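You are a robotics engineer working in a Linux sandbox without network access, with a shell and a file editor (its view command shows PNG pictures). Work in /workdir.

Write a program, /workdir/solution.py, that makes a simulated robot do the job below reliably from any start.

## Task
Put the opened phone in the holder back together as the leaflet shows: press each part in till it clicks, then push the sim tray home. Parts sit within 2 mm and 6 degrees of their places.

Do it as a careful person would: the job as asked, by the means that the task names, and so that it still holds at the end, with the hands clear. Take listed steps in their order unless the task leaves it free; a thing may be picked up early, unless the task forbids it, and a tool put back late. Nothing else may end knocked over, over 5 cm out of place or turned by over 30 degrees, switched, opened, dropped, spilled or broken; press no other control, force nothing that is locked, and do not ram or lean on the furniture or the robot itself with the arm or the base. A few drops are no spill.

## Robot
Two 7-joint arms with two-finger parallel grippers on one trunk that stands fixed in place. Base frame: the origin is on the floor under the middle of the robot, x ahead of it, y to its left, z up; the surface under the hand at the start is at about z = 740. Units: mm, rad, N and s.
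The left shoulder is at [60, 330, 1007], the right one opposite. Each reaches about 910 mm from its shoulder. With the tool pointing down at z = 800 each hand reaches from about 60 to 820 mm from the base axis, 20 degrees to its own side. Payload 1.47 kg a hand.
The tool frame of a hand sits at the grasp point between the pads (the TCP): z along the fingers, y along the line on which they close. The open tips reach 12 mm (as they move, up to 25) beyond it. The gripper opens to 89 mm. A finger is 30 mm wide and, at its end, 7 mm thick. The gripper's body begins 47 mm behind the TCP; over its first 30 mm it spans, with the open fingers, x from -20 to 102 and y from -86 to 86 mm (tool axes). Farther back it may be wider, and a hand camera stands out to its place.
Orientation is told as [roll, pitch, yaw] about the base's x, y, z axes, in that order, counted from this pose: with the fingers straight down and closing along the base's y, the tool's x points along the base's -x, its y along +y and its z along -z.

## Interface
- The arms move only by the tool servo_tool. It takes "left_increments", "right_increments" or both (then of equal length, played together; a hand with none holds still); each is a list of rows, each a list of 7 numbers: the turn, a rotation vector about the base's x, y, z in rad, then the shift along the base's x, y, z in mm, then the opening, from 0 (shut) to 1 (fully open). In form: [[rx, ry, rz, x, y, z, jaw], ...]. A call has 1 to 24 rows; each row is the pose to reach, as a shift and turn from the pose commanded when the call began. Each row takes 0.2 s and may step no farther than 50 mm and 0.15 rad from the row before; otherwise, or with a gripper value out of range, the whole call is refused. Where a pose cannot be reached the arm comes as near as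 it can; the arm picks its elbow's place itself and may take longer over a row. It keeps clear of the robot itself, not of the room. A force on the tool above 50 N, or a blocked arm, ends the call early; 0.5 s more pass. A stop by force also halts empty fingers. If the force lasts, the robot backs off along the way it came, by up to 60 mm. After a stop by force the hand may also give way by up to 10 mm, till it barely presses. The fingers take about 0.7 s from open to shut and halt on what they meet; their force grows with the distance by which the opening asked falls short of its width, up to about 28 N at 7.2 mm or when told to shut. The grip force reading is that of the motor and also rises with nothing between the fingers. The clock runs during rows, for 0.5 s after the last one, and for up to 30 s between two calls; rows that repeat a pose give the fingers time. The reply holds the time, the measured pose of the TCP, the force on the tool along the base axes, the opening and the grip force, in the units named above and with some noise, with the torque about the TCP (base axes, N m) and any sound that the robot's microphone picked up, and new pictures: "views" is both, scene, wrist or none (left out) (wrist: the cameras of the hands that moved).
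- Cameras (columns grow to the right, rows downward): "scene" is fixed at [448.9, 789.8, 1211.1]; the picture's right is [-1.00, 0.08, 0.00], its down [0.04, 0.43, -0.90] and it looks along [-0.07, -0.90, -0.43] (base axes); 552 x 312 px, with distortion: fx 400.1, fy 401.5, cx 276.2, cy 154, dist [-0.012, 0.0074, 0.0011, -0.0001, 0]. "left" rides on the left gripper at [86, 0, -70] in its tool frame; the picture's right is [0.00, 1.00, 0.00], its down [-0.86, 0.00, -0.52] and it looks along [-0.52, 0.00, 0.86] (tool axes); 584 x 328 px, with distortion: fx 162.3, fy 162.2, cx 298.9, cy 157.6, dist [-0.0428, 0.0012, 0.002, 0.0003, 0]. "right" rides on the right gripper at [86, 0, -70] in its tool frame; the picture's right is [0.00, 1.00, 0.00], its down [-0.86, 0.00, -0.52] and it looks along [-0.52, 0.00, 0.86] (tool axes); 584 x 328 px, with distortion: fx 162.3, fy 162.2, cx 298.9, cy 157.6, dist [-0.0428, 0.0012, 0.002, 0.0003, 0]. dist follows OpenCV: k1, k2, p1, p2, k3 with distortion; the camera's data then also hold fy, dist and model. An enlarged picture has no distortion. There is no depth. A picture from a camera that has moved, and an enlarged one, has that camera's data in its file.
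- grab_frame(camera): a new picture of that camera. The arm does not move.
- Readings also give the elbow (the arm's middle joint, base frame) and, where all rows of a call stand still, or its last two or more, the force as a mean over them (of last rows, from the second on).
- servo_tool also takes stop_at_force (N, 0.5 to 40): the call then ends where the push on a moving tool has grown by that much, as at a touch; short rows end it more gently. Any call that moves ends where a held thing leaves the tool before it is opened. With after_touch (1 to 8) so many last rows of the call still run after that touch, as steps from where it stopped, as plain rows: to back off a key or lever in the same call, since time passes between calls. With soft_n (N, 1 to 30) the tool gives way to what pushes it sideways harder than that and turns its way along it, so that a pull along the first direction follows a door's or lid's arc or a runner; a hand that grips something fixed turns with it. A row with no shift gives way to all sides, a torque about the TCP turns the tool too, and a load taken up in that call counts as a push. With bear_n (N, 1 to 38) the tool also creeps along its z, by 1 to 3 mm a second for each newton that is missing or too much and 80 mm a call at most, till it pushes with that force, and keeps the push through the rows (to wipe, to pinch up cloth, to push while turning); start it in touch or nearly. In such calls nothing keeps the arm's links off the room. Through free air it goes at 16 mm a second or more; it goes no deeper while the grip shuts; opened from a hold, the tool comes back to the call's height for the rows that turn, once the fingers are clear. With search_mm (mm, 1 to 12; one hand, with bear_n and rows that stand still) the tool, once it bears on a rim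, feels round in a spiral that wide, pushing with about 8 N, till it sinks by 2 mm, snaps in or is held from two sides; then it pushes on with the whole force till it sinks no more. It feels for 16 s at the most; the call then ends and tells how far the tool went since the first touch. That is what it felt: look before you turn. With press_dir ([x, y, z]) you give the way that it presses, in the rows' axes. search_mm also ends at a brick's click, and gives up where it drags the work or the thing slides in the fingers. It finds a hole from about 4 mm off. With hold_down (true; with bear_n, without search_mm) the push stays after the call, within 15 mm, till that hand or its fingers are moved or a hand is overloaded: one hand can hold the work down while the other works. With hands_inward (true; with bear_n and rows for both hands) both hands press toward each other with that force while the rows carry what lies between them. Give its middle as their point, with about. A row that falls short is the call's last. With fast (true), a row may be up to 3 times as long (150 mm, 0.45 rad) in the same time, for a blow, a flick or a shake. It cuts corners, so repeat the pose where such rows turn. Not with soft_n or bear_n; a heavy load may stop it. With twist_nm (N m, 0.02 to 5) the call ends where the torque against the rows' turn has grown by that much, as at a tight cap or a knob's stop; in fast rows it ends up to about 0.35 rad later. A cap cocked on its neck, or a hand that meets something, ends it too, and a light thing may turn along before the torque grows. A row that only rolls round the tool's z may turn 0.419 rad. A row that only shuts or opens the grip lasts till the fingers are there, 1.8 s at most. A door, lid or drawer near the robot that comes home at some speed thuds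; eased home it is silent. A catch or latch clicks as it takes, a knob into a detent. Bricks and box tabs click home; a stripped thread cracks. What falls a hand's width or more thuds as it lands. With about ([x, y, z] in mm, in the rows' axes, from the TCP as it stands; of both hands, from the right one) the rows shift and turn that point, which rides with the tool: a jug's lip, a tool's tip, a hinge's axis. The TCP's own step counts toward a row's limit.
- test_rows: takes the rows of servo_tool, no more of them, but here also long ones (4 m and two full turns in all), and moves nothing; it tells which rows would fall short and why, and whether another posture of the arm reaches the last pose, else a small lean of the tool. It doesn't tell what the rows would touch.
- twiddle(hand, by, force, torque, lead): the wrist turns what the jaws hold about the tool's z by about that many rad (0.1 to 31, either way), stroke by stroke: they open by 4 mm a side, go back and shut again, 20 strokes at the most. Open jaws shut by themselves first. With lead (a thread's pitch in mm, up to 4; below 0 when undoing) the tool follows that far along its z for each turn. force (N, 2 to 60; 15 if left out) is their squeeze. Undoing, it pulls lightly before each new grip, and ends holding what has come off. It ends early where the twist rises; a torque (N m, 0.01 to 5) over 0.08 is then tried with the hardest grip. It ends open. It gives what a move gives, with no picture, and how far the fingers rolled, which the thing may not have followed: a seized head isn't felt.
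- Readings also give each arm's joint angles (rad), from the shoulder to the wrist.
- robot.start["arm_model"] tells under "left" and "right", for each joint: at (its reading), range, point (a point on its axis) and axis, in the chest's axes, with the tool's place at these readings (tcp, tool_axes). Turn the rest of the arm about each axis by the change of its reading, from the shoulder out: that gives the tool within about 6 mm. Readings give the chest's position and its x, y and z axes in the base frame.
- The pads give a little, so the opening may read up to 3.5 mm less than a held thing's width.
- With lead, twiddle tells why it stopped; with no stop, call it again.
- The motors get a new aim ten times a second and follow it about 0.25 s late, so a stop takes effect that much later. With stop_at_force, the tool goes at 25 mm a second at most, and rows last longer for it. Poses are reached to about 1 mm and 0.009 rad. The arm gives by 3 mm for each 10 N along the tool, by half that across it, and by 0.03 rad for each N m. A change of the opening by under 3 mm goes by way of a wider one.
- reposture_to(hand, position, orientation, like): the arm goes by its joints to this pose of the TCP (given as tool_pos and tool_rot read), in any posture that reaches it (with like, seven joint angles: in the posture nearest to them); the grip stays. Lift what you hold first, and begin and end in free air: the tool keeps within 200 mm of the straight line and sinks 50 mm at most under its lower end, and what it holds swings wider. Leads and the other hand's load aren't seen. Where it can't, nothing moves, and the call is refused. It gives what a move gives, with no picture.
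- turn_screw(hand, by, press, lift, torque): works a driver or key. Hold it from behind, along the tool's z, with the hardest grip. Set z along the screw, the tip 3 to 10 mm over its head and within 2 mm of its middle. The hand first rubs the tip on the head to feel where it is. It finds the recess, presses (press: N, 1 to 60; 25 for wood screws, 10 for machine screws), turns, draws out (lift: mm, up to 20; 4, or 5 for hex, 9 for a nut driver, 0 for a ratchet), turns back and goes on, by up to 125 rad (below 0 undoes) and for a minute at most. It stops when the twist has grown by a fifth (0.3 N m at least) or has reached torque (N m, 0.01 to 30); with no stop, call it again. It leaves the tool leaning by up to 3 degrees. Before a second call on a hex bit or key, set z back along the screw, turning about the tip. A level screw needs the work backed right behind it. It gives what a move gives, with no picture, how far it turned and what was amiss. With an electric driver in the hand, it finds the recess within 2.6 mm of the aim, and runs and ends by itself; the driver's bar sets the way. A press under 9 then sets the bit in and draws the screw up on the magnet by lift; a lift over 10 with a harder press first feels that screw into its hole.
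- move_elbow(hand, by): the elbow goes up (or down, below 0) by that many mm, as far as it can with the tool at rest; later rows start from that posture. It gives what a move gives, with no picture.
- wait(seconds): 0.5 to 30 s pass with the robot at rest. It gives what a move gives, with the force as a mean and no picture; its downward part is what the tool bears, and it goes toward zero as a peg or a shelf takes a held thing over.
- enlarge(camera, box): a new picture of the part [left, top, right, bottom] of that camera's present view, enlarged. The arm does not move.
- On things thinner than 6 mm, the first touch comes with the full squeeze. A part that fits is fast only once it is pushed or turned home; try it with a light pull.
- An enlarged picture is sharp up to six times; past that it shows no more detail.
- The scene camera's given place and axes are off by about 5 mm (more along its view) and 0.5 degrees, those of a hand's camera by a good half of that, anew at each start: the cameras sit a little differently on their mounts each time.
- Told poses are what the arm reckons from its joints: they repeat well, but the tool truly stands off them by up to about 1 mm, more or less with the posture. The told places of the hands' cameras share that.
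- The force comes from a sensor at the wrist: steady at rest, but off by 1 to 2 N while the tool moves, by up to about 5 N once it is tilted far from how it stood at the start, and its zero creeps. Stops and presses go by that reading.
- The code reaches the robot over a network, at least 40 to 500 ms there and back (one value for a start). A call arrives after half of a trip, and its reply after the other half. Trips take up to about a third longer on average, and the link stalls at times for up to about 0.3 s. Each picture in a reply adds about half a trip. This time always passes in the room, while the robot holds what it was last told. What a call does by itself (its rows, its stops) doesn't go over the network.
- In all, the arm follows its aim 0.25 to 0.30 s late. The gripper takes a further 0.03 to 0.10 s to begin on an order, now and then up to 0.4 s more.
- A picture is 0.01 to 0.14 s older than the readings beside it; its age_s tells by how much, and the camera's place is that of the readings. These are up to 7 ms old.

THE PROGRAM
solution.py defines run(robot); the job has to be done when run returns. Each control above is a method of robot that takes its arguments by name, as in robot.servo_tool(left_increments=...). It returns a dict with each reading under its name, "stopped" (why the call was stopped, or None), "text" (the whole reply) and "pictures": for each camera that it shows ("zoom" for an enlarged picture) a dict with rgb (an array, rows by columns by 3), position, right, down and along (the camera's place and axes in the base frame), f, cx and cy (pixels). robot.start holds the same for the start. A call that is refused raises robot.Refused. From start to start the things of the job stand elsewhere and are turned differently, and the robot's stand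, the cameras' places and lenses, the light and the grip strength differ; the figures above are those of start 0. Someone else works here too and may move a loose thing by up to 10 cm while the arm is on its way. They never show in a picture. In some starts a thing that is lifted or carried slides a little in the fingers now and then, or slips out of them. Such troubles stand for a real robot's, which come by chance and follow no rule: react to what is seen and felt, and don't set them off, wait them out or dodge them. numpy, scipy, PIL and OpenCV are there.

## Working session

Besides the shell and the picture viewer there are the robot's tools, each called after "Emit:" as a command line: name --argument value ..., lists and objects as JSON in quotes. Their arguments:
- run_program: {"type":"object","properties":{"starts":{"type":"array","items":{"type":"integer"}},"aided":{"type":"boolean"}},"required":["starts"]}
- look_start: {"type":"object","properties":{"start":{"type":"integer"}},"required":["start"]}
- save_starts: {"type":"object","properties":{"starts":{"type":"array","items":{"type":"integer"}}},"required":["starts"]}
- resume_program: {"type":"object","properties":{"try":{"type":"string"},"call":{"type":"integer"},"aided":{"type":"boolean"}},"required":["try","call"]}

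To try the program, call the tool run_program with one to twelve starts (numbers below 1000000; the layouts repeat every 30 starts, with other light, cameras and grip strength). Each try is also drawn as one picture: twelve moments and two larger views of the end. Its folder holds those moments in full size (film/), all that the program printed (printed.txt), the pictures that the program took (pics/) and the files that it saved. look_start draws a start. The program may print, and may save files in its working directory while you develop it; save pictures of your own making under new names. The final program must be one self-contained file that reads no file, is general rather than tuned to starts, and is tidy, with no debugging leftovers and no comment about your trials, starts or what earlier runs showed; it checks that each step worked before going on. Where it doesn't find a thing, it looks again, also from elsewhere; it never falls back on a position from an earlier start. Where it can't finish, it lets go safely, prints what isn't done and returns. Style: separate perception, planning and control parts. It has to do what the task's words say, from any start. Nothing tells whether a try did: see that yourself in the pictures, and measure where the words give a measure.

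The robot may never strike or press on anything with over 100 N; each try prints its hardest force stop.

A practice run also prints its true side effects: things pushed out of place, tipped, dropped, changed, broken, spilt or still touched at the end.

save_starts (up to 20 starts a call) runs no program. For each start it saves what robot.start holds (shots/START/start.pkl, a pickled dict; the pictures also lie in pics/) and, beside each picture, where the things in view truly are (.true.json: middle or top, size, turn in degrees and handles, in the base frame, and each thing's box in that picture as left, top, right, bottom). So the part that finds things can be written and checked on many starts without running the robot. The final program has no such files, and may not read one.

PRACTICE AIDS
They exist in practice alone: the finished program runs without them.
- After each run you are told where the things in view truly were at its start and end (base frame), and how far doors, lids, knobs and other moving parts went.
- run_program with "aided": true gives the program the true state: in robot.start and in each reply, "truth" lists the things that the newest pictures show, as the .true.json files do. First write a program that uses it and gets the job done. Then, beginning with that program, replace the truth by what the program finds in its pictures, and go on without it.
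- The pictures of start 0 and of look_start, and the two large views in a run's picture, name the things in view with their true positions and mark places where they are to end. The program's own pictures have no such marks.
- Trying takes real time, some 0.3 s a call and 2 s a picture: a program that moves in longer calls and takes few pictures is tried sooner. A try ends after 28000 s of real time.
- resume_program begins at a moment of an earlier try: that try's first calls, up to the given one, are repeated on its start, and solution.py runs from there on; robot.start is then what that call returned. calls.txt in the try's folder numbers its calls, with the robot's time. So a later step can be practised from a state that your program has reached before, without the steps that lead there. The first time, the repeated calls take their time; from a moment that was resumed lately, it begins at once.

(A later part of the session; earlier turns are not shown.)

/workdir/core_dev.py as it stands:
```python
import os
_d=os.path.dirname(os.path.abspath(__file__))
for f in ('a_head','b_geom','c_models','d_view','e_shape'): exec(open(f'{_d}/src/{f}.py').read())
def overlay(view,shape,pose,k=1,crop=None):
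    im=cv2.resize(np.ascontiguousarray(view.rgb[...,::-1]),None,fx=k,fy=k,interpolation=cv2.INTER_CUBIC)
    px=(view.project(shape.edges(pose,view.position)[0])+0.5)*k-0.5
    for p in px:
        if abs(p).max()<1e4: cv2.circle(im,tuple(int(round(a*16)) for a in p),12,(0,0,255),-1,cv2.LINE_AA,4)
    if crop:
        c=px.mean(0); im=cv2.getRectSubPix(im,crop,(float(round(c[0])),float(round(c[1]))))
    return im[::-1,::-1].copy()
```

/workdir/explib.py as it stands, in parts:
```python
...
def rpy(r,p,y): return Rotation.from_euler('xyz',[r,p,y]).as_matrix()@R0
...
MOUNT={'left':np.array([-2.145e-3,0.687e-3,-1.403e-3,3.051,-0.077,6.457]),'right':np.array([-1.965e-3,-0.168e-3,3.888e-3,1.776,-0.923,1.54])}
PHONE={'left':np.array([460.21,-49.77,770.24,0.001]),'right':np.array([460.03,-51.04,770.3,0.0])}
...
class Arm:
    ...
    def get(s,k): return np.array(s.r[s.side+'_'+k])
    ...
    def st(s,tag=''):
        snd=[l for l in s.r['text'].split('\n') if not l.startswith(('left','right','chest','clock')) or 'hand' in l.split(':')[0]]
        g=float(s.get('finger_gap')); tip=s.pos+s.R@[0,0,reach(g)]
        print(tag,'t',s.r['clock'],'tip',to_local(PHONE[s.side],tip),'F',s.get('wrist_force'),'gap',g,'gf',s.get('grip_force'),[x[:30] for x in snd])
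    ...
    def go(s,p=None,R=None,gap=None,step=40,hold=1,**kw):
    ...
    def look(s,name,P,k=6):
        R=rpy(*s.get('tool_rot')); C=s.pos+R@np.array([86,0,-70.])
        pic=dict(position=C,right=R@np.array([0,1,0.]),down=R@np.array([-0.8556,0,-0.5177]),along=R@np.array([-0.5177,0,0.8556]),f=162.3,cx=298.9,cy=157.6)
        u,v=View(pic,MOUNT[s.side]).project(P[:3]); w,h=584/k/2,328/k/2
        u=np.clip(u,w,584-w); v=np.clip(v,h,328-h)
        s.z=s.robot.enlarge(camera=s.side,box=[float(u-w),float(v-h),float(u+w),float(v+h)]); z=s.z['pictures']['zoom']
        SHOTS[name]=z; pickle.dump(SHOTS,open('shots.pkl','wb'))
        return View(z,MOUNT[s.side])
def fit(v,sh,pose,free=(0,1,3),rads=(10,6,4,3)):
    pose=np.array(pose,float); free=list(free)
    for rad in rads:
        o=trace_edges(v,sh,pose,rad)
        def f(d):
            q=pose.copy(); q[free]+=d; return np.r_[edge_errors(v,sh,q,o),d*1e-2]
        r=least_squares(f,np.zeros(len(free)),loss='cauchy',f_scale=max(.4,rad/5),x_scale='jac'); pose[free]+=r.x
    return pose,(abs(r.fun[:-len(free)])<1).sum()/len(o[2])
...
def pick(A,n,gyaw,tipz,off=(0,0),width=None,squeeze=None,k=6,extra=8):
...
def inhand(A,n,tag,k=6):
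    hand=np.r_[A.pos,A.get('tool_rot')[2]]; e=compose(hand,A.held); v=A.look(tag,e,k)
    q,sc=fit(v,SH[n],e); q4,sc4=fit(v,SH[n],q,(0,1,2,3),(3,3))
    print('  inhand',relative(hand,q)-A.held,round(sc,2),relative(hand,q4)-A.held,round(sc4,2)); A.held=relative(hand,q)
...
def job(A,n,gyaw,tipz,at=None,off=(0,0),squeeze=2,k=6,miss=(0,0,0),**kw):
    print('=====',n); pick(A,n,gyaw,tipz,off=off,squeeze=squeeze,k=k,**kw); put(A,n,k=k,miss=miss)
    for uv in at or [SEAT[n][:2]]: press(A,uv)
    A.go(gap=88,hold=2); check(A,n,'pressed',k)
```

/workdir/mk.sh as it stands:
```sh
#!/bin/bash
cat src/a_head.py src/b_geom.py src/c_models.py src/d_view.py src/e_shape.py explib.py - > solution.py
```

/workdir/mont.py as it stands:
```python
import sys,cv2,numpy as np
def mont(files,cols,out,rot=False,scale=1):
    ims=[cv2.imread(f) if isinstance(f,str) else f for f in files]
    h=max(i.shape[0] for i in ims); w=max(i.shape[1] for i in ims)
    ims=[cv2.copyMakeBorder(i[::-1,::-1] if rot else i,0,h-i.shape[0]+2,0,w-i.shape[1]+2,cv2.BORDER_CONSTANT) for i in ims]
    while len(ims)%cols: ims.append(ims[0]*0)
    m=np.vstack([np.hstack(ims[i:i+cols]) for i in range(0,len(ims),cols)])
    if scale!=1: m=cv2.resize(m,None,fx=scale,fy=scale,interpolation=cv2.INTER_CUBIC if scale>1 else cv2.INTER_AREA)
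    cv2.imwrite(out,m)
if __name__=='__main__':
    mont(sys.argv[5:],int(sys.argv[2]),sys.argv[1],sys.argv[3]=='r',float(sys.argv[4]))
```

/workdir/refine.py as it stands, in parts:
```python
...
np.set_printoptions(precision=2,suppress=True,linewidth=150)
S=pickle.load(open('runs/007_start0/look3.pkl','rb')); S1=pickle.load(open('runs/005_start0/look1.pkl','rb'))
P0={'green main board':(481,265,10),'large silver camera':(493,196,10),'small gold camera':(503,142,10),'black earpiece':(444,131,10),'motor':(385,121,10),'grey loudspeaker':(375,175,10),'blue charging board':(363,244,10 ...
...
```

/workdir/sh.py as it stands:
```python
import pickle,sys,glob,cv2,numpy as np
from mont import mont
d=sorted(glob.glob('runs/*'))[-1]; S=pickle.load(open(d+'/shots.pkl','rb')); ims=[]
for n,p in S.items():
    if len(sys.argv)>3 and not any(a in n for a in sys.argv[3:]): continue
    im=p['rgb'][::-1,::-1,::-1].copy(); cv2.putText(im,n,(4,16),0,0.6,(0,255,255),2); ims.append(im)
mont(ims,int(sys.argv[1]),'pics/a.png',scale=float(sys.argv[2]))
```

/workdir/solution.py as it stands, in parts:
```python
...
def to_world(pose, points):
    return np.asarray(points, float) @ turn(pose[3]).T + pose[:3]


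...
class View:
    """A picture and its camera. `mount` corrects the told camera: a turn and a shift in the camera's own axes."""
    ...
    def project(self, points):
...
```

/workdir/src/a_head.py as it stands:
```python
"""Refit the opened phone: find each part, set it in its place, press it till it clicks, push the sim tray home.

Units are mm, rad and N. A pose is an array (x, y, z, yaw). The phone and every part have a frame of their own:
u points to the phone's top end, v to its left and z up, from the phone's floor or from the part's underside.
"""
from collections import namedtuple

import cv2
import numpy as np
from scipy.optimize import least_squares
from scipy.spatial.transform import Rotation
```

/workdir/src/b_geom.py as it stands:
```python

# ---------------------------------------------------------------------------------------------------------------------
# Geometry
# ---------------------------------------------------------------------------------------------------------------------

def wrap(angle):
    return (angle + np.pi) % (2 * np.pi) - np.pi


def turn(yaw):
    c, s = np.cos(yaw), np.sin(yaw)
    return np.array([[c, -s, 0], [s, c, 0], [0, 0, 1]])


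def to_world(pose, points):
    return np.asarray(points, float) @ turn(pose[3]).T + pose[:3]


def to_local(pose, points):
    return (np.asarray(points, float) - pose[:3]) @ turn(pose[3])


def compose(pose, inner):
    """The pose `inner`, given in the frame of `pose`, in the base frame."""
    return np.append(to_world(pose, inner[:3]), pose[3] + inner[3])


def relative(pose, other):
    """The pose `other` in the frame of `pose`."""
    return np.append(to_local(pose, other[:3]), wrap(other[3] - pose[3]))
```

View /workdir/pics/a.png

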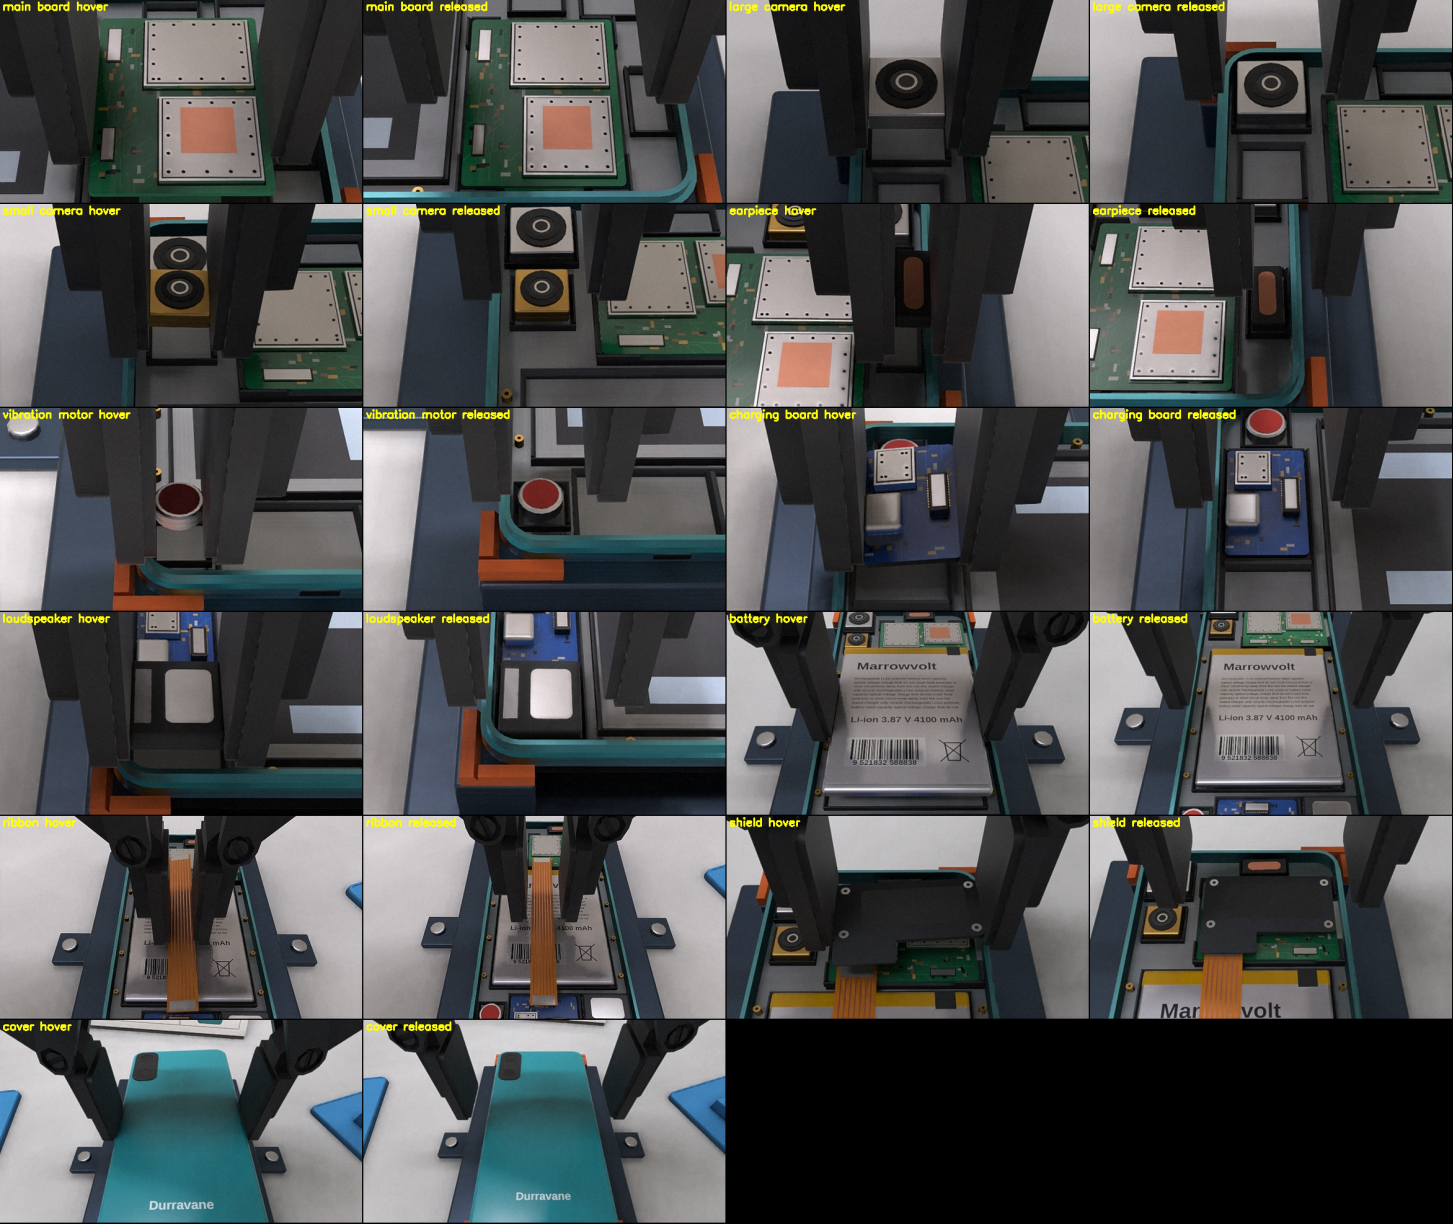

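```bash
cd /workdir
python3 - <<'E'
from core_dev import *
import pickle
exec(open('explib.py').read())
d=pickle.load(open('runs/007_start0/look3.pkl','rb')); p=d['slot']
print(p['position'],p['along'])
for side in ('left','right'):
  v=View(p,MOUNT[side]); P=PHONE[side]
  U,Z=np.meshgrid(np.arange(30,70,0.04),np.arange(8,-4,-0.04))
  px=v.project(to_world(P,np.stack([U,U*0-37.5,Z],-1))).astype(np.float32)
  im=cv2.remap(p['rgb'][...,::-1].copy(),px[...,0],px[...,1],cv2.INTER_CUBIC)
  for z in range(-4,8): cv2.line(im,(0,int((8-z)/0.04)),(30,int((8-z)/0.04)),(0,0,255)); cv2.putText(im,str(z),(32,int((8-z)/0.04)+4),0,0.4,(0,0,255))
  for u in range(30,70,2): cv2.line(im,(int((u-30)/0.04),280),(int((u-30)/0.04),300),(0,0,255)); cv2.putText(im,str(u),(int((u-30)/0.04)-8,275),0,0.4,(0,0,255))
  cv2.imwrite(f'pics/m{side}.png',im)
cv2.imwrite('pics/a.png',np.vstack([cv2.imread(f'pics/m{s}.png') for s in ('left','right')]))
E
grep -n "slot" -B6 -A2 runs/007_start0/solution.py | cut -c1-200 | tail -20
```

```text
[ 488.8 -179.8  827.4] [ 0.    0.93 -0.38]
46-    L.go([430,200,850])
47-    for j,yaw in enumerate((10,100,190)):
48-        for n in ['green main board','large silver camera','small gold camera','black earpiece','motor','grey loudspeaker','blue charging board','orange ribbon link']:
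49-            shot(L,f'{n}{j}',P[n],np.radians(yaw),6 if 'ribbon' not in n else 3.5)
50-    L.go([430,100,850],rpy(0,0,np.pi/2))
51-    p,R=camtool(ph+[47,-190,45],np.pi/2,-0.85); L.go([500,-150,900],R); r=L.go(p,R,views='wrist',hold=2); print(r['left_tool_pos'],p)
52:    S['slot']=zoom_at(robot,'left',r['pictures']['left'],ph+[47,-37,-2],k=6)
53-    L.go([500,-150,930]); L.go([500,100,950],rpy(0,0,0))
54-    p,R=camtool([620,90,920],yaw=np.radians(-9),pitch=-0.45)
```

View /workdir/pics/a.png

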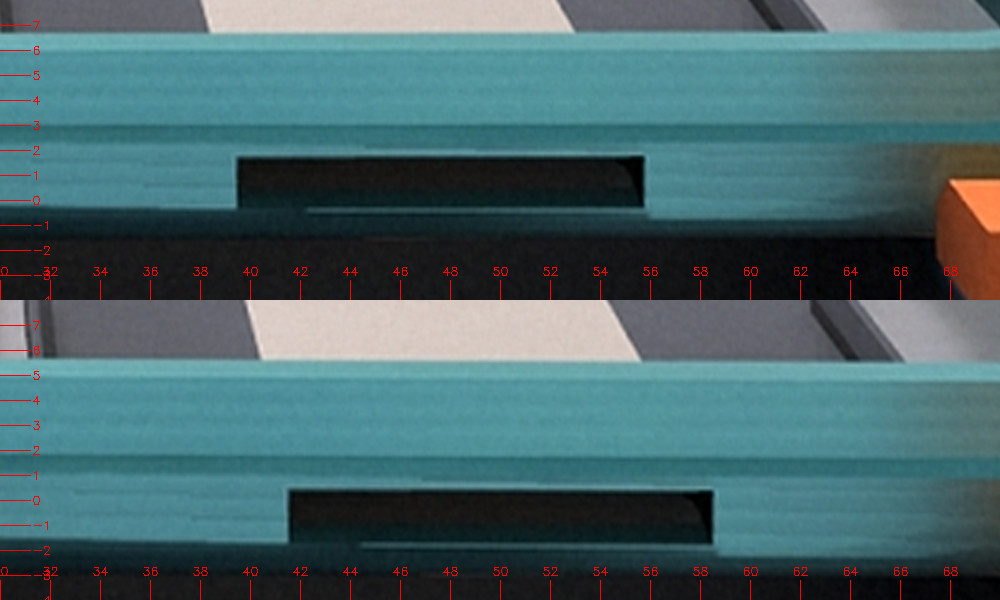

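```bash
cd /workdir
./mk.sh <<'E'
def run(robot):
    A=Arm(robot,'right'); n='sim tray'; P=PHONE['right']
    pick(A,n,-np.pi/2,-2.3,off=(0,-14),squeeze=3)
    inhand(A,n,'inhand')
    hy=-np.pi/2-(A.held[3]-np.pi/2)
    def tgt(v,z=0): return to_world(P,[47.55,-37.5-13.7+v,0.05+z])-turn(hy)@A.held[:3]
    A.go(tgt(-8,30),rpy(0,0,hy)); A.go(tgt(-3,5),step=8); A.go(tgt(-3),step=2.5); inhand(A,n,'before')
    for i in range(6):
        A.go(tgt(-4.5,0),step=5,hold=0); A.go(tgt(-1.5),step=5); e=A.pos-tgt(-1.5); print('e',e)
        if abs(e[2])<0.2 and abs(e[0])<0.3: break
    A.look('at mouth',to_world(P,[47.5,-40,0]))
    for i in range(4):
        A.go(A.p+[0,3.2,0],step=0.8,hold=1,stop_at_force=3); A.st('in'); print('  ',A.pos-tgt(0))
        if A.r['stopped']: break
    A.look('in',to_world(P,[47.5,-45,0]))
    A.go(gap=20,hold=2); A.go(A.p+[0,-5,0],step=2); A.look('released',to_world(P,[47.5,-45,0])); A.go(A.p+[0,-15,0],step=5)
    A.go(to_world(P,[47.5,-37.5-20-15,-2+24.3]),gap=0,hold=3); A.look('push',to_world(P,[47.5,-45,0]))
    for i in range(10):
        A.go(A.p+[0,3,0],step=0.8,hold=1,stop_at_force=6); A.st('push')
        if A.r['stopped']: break
    A.go(A.p+[0,-10,0],step=4); A.look('end',to_world(P,[47.5,-45,0])); A.go(A.p+[0,0,100])
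E
```

```text
(no output)
```

Emit:
resume_program --try "runs/014_start0" --call 383 --aided true

```text
start 0: the program ran to its end; ended at 601 s after 41 calls; force stops 0; side effects: none; picture: runs/015_start0/film.png
truly, at the start (base frame, mm): loaded sim tray middle [342.0, -291.0, 755.0], turned -69.0 degrees; green main board middle [481.0, 265.0, 755.0], turned -80.0 degrees; large silver camera middle [493.0, 196.0, 757.0], turned -80.0 degrees; small gold camera middle [503.0, 142.0, 756.0], turned -80.0 degrees; black earpiece middle [444.0, 131.0, 756.0], turned -80.0 degrees; blue charging board middle [363.0, 244.0, 756.0], turned -80.0 degrees; grey loudspeaker middle [375.0, 175.0, 756.0], turned -80.0 degrees; silver phone battery middle [480.0, -243.0, 756.0], turned -69.0 degrees; orange ribbon link middle [425.0, 235.0, 754.0], turned 10.0 degrees; black board shield middle [398.0, -274.0, 755.0], turned -69.0 degrees; teal back cover middle [468.0, -376.0, 759.0], turned -69.0 degrees; blue small parts mat middle [431.0, 200.0, 747.0], turned -80.0 degrees; opened teal phone middle [460.0, -50.0, 772.0], turned -90.0 degrees; blue large parts mat middle [450.0, -327.0, 750.0], turned -69.0 degrees; phone leaflet middle [788.0, 53.0, 873.0], turned -99.0 degrees
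truly, at the end (base frame, mm): loaded sim tray middle [507.0, -102.0, 750.0], turned -90.0 degrees; green main board middle [507.0, -60.0, 773.0], turned -90.0 degrees; large silver camera middle [526.0, -24.0, 773.0], turned -89.0 degrees; blue charging board middle [394.0, -45.0, 772.0], turned -90.0 degrees; grey loudspeaker middle [394.0, -73.0, 772.0], turned -91.0 degrees; silver phone battery middle [447.0, -50.0, 772.0], turned -90.0 degrees; orange ribbon link middle [446.0, -45.0, 774.0], turned -90.0 degrees; black board shield middle [507.0, -59.0, 775.0], turned -90.0 degrees; teal back cover middle [460.0, -50.0, 775.0], turned -90.0 degrees; opened teal phone middle [460.0, -50.0, 772.0], turned -90.0 degrees; blue small parts mat middle [431.0, 200.0, 747.0], turned -80.0 degrees; blue large parts mat middle [450.0, -327.0, 750.0], turned -69.0 degrees; phone leaflet middle [788.0, 53.0, 873.0], turned -99.0 degrees
  relook sim tray [-0.03 -0.11  0.   -0.  ] 0.92
  relook sim tray [-0.02 -0.    0.    0.  ] 0.96
  err [ 0.06 -0.31  0.26]
gripped t 561.0 tip [-112.83 -254.56  -17.63] F [-0.3 -0.2 -0.2] gap 14.8 gf 7.6 []
lifted t 564.4 tip [-113.03 -254.36   21.87] F [ 0.   0.2 -0.2] gap 14.8 gf 7.7 []
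  inhand [ 0.75 -0.3   0.    0.01] 0.65 [ 0.25 -0.28  0.67  0.01] 0.65
  inhand [-0.66  0.09  0.    0.  ] 0.7 [-0.97  0.11  0.42  0.  ] 0.73
e [-0.25  0.39  0.05]
in t 574.6 tip [ 47.77 -64.86  -1.43] F [-0.4 -2.5  0.2] gap 14.8 gf 7.4 []
   [0.05 0.49 0.45]
in t 576.2 tip [ 47.87 -64.66  -1.83] F [ 0.  -1.2 -0.3] gap 14.8 gf 7.8 ['stopped in row 5 (right hand):']
   [0.15 0.69 0.05]
push t 584.9 tip [ 47.17 -69.06  -2.1 ] F [-0.5 -0.4 -0.3] gap 0.0 gf 20.5 []
push t 586.7 tip [ 47.17 -66.56  -2.2 ] F [-0.6  0.1  0. ] gap 0.0 gf 20.5 []
push t 588.4 tip [ 47.47 -63.06  -2.3 ] F [-0.1 -0.1  0.3] gap 0.0 gf 20.5 []
push t 590.1 tip [ 47.57 -59.96  -2.2 ] F [-0.2 -0.3 -0.1] gap 0.0 gf 21.1 []
push t 591.8 tip [ 46.67 -57.66  -2.1 ] F [-0.1  0.1  0. ] gap 0.0 gf 20.8 []
push t 593.6 tip [ 46.87 -54.36  -1.9 ] F [ 0.  -0.4  0.2] gap 0.0 gf 21.1 []
push t 595.3 tip [ 46.87 -51.26  -2.2 ] F [-0.4 -0.6  0.1] gap 0.0 gf 21.5 []
push t 597.1 tip [ 46.87 -51.16  -2.1 ] F [-0.4 -0.8  0.5] gap 0.0 gf 20.5 ['stopped in row 5 (right hand):']
```

```bash
cd /workdir && python3 sh.py 3 0.85
```

```text
(no output)
```

View /workdir/pics/a.png

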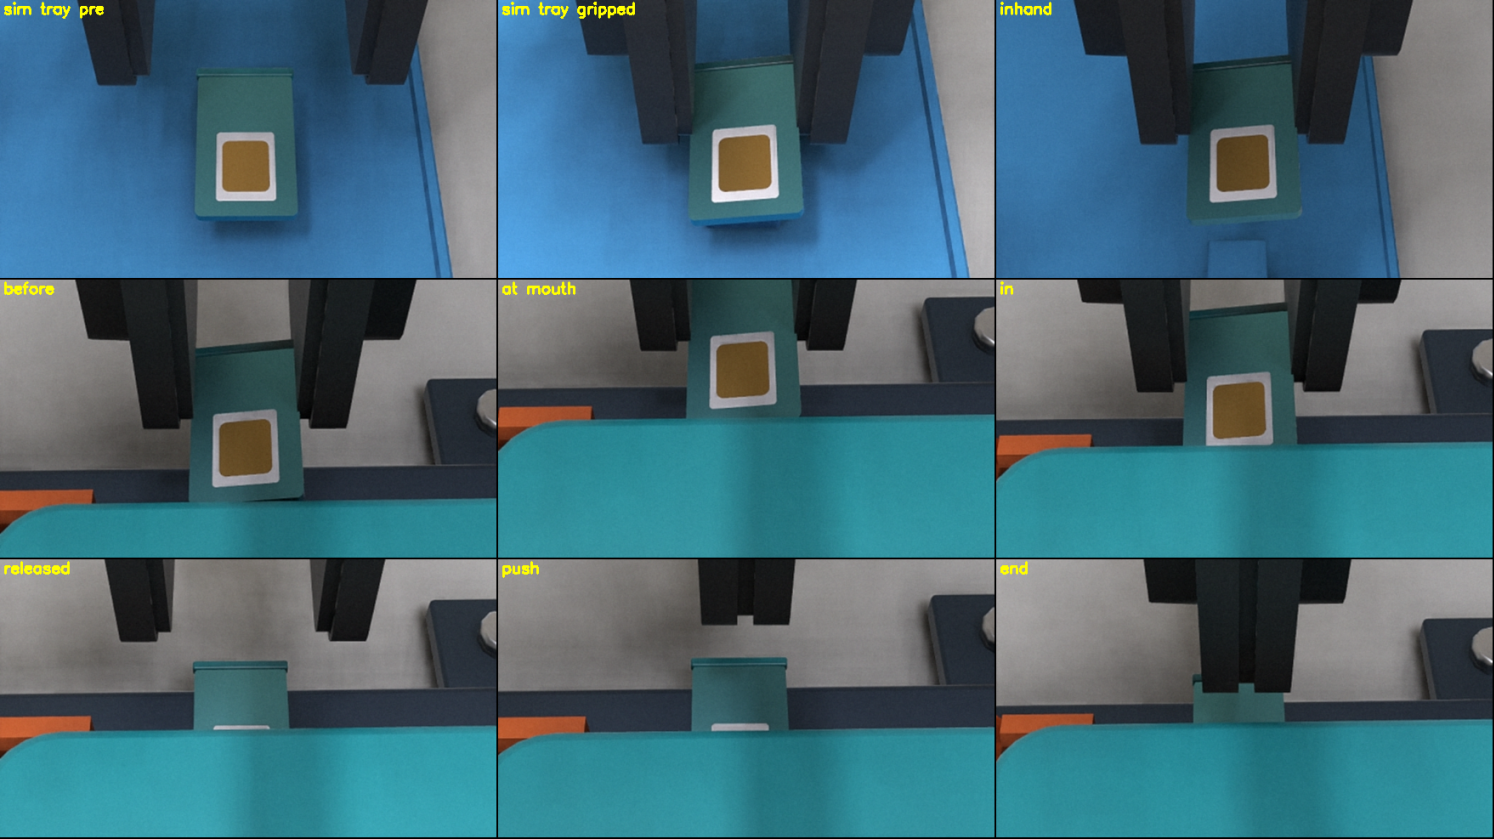

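```bash
cd /workdir
python3 - <<'E'
import json,glob,numpy as np,collections,pickle
names=collections.Counter(); rel=collections.defaultdict(list)
for s in range(30):
    T={}
    for f in glob.glob(f'shots/{s}/pics/*.true.json'):
        for t in json.load(open(f))['things']: T[t['name']]=t
    names.update(T.keys())
    for n,t in T.items():
        m=T.get('blue small parts mat') if t['centre'][1]>T['opened teal phone']['centre'][1] else T.get('blue large parts mat')
        if m and 'mat' not in n and 'phone leaflet' not in n and 'opened' not in n:
            a=np.radians(m['yaw']+90); d=np.array(t['centre'][:2])-m['centre'][:2]
            rel[n].append([d[0]*np.cos(a)+d[1]*np.sin(a),-d[0]*np.sin(a)+d[1]*np.cos(a),(t['yaw']-m['yaw']+180)%360-180])
print(names)
for n,v in rel.items(): print(n,np.mean(v,0).round(1),np.std(v,0).round(1))
import cv2
from mont import mont
ims=[]
for s in range(0,30,2):
    st=pickle.load(open(f'shots/{s}/start.pkl','rb')); ims.append(st['pictures']['left' if s%4 else 'right']['rgb'][::-1,::-1,::-1].copy())
mont(ims,3,'pics/a.png',scale=0.75)
E
```

```text
Counter({'loaded sim tray': 30, 'green main board': 30, 'blue charging board': 30, 'grey loudspeaker': 30, 'silver phone battery': 30, 'orange ribbon link': 30, 'black board shield': 30, 'teal back cover': 30, 'blue small parts mat': 30, 'opened teal phone': 30, 'large silver camera': 28, 'blue large parts mat': 26, 'small gold camera': 25, 'black earpiece': 19, 'round vibration motor': 8, 'phone leaflet': 7})
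loaded sim tray [-88.1  72.1   0. ] [0.5 0.7 0. ]
green main board [60.1 54.9  0. ] [0.4 0.5 0. ]
large silver camera [ 60.1 -15.    0. ] [0.4 0.4 0. ]
small gold camera [ 60. -70.   0.] [0.6 0.4 0. ]
black earpiece [  0.1 -70.1   0. ] [0.6 0.4 0. ]
blue charging board [-59.9  55.    0. ] [0.5 0.5 0. ]
grey loudspeaker [-60.  -14.9   0. ] [0.4 0.5 0. ]
silver phone battery [58.  68.1  0. ] [0.5 0.5 0. ]
orange ribbon link [ 0.1 35.  90. ] [0.4 0.4 0. ]
black board shield [-30.  68.   0.] [0.5 0.5 0. ]
teal back cover [  0. -52.   0.] [0.6 0.3 0. ]
round vibration motor [-59.8 -69.9   0. ] [0.6 0.7 0. ]
```

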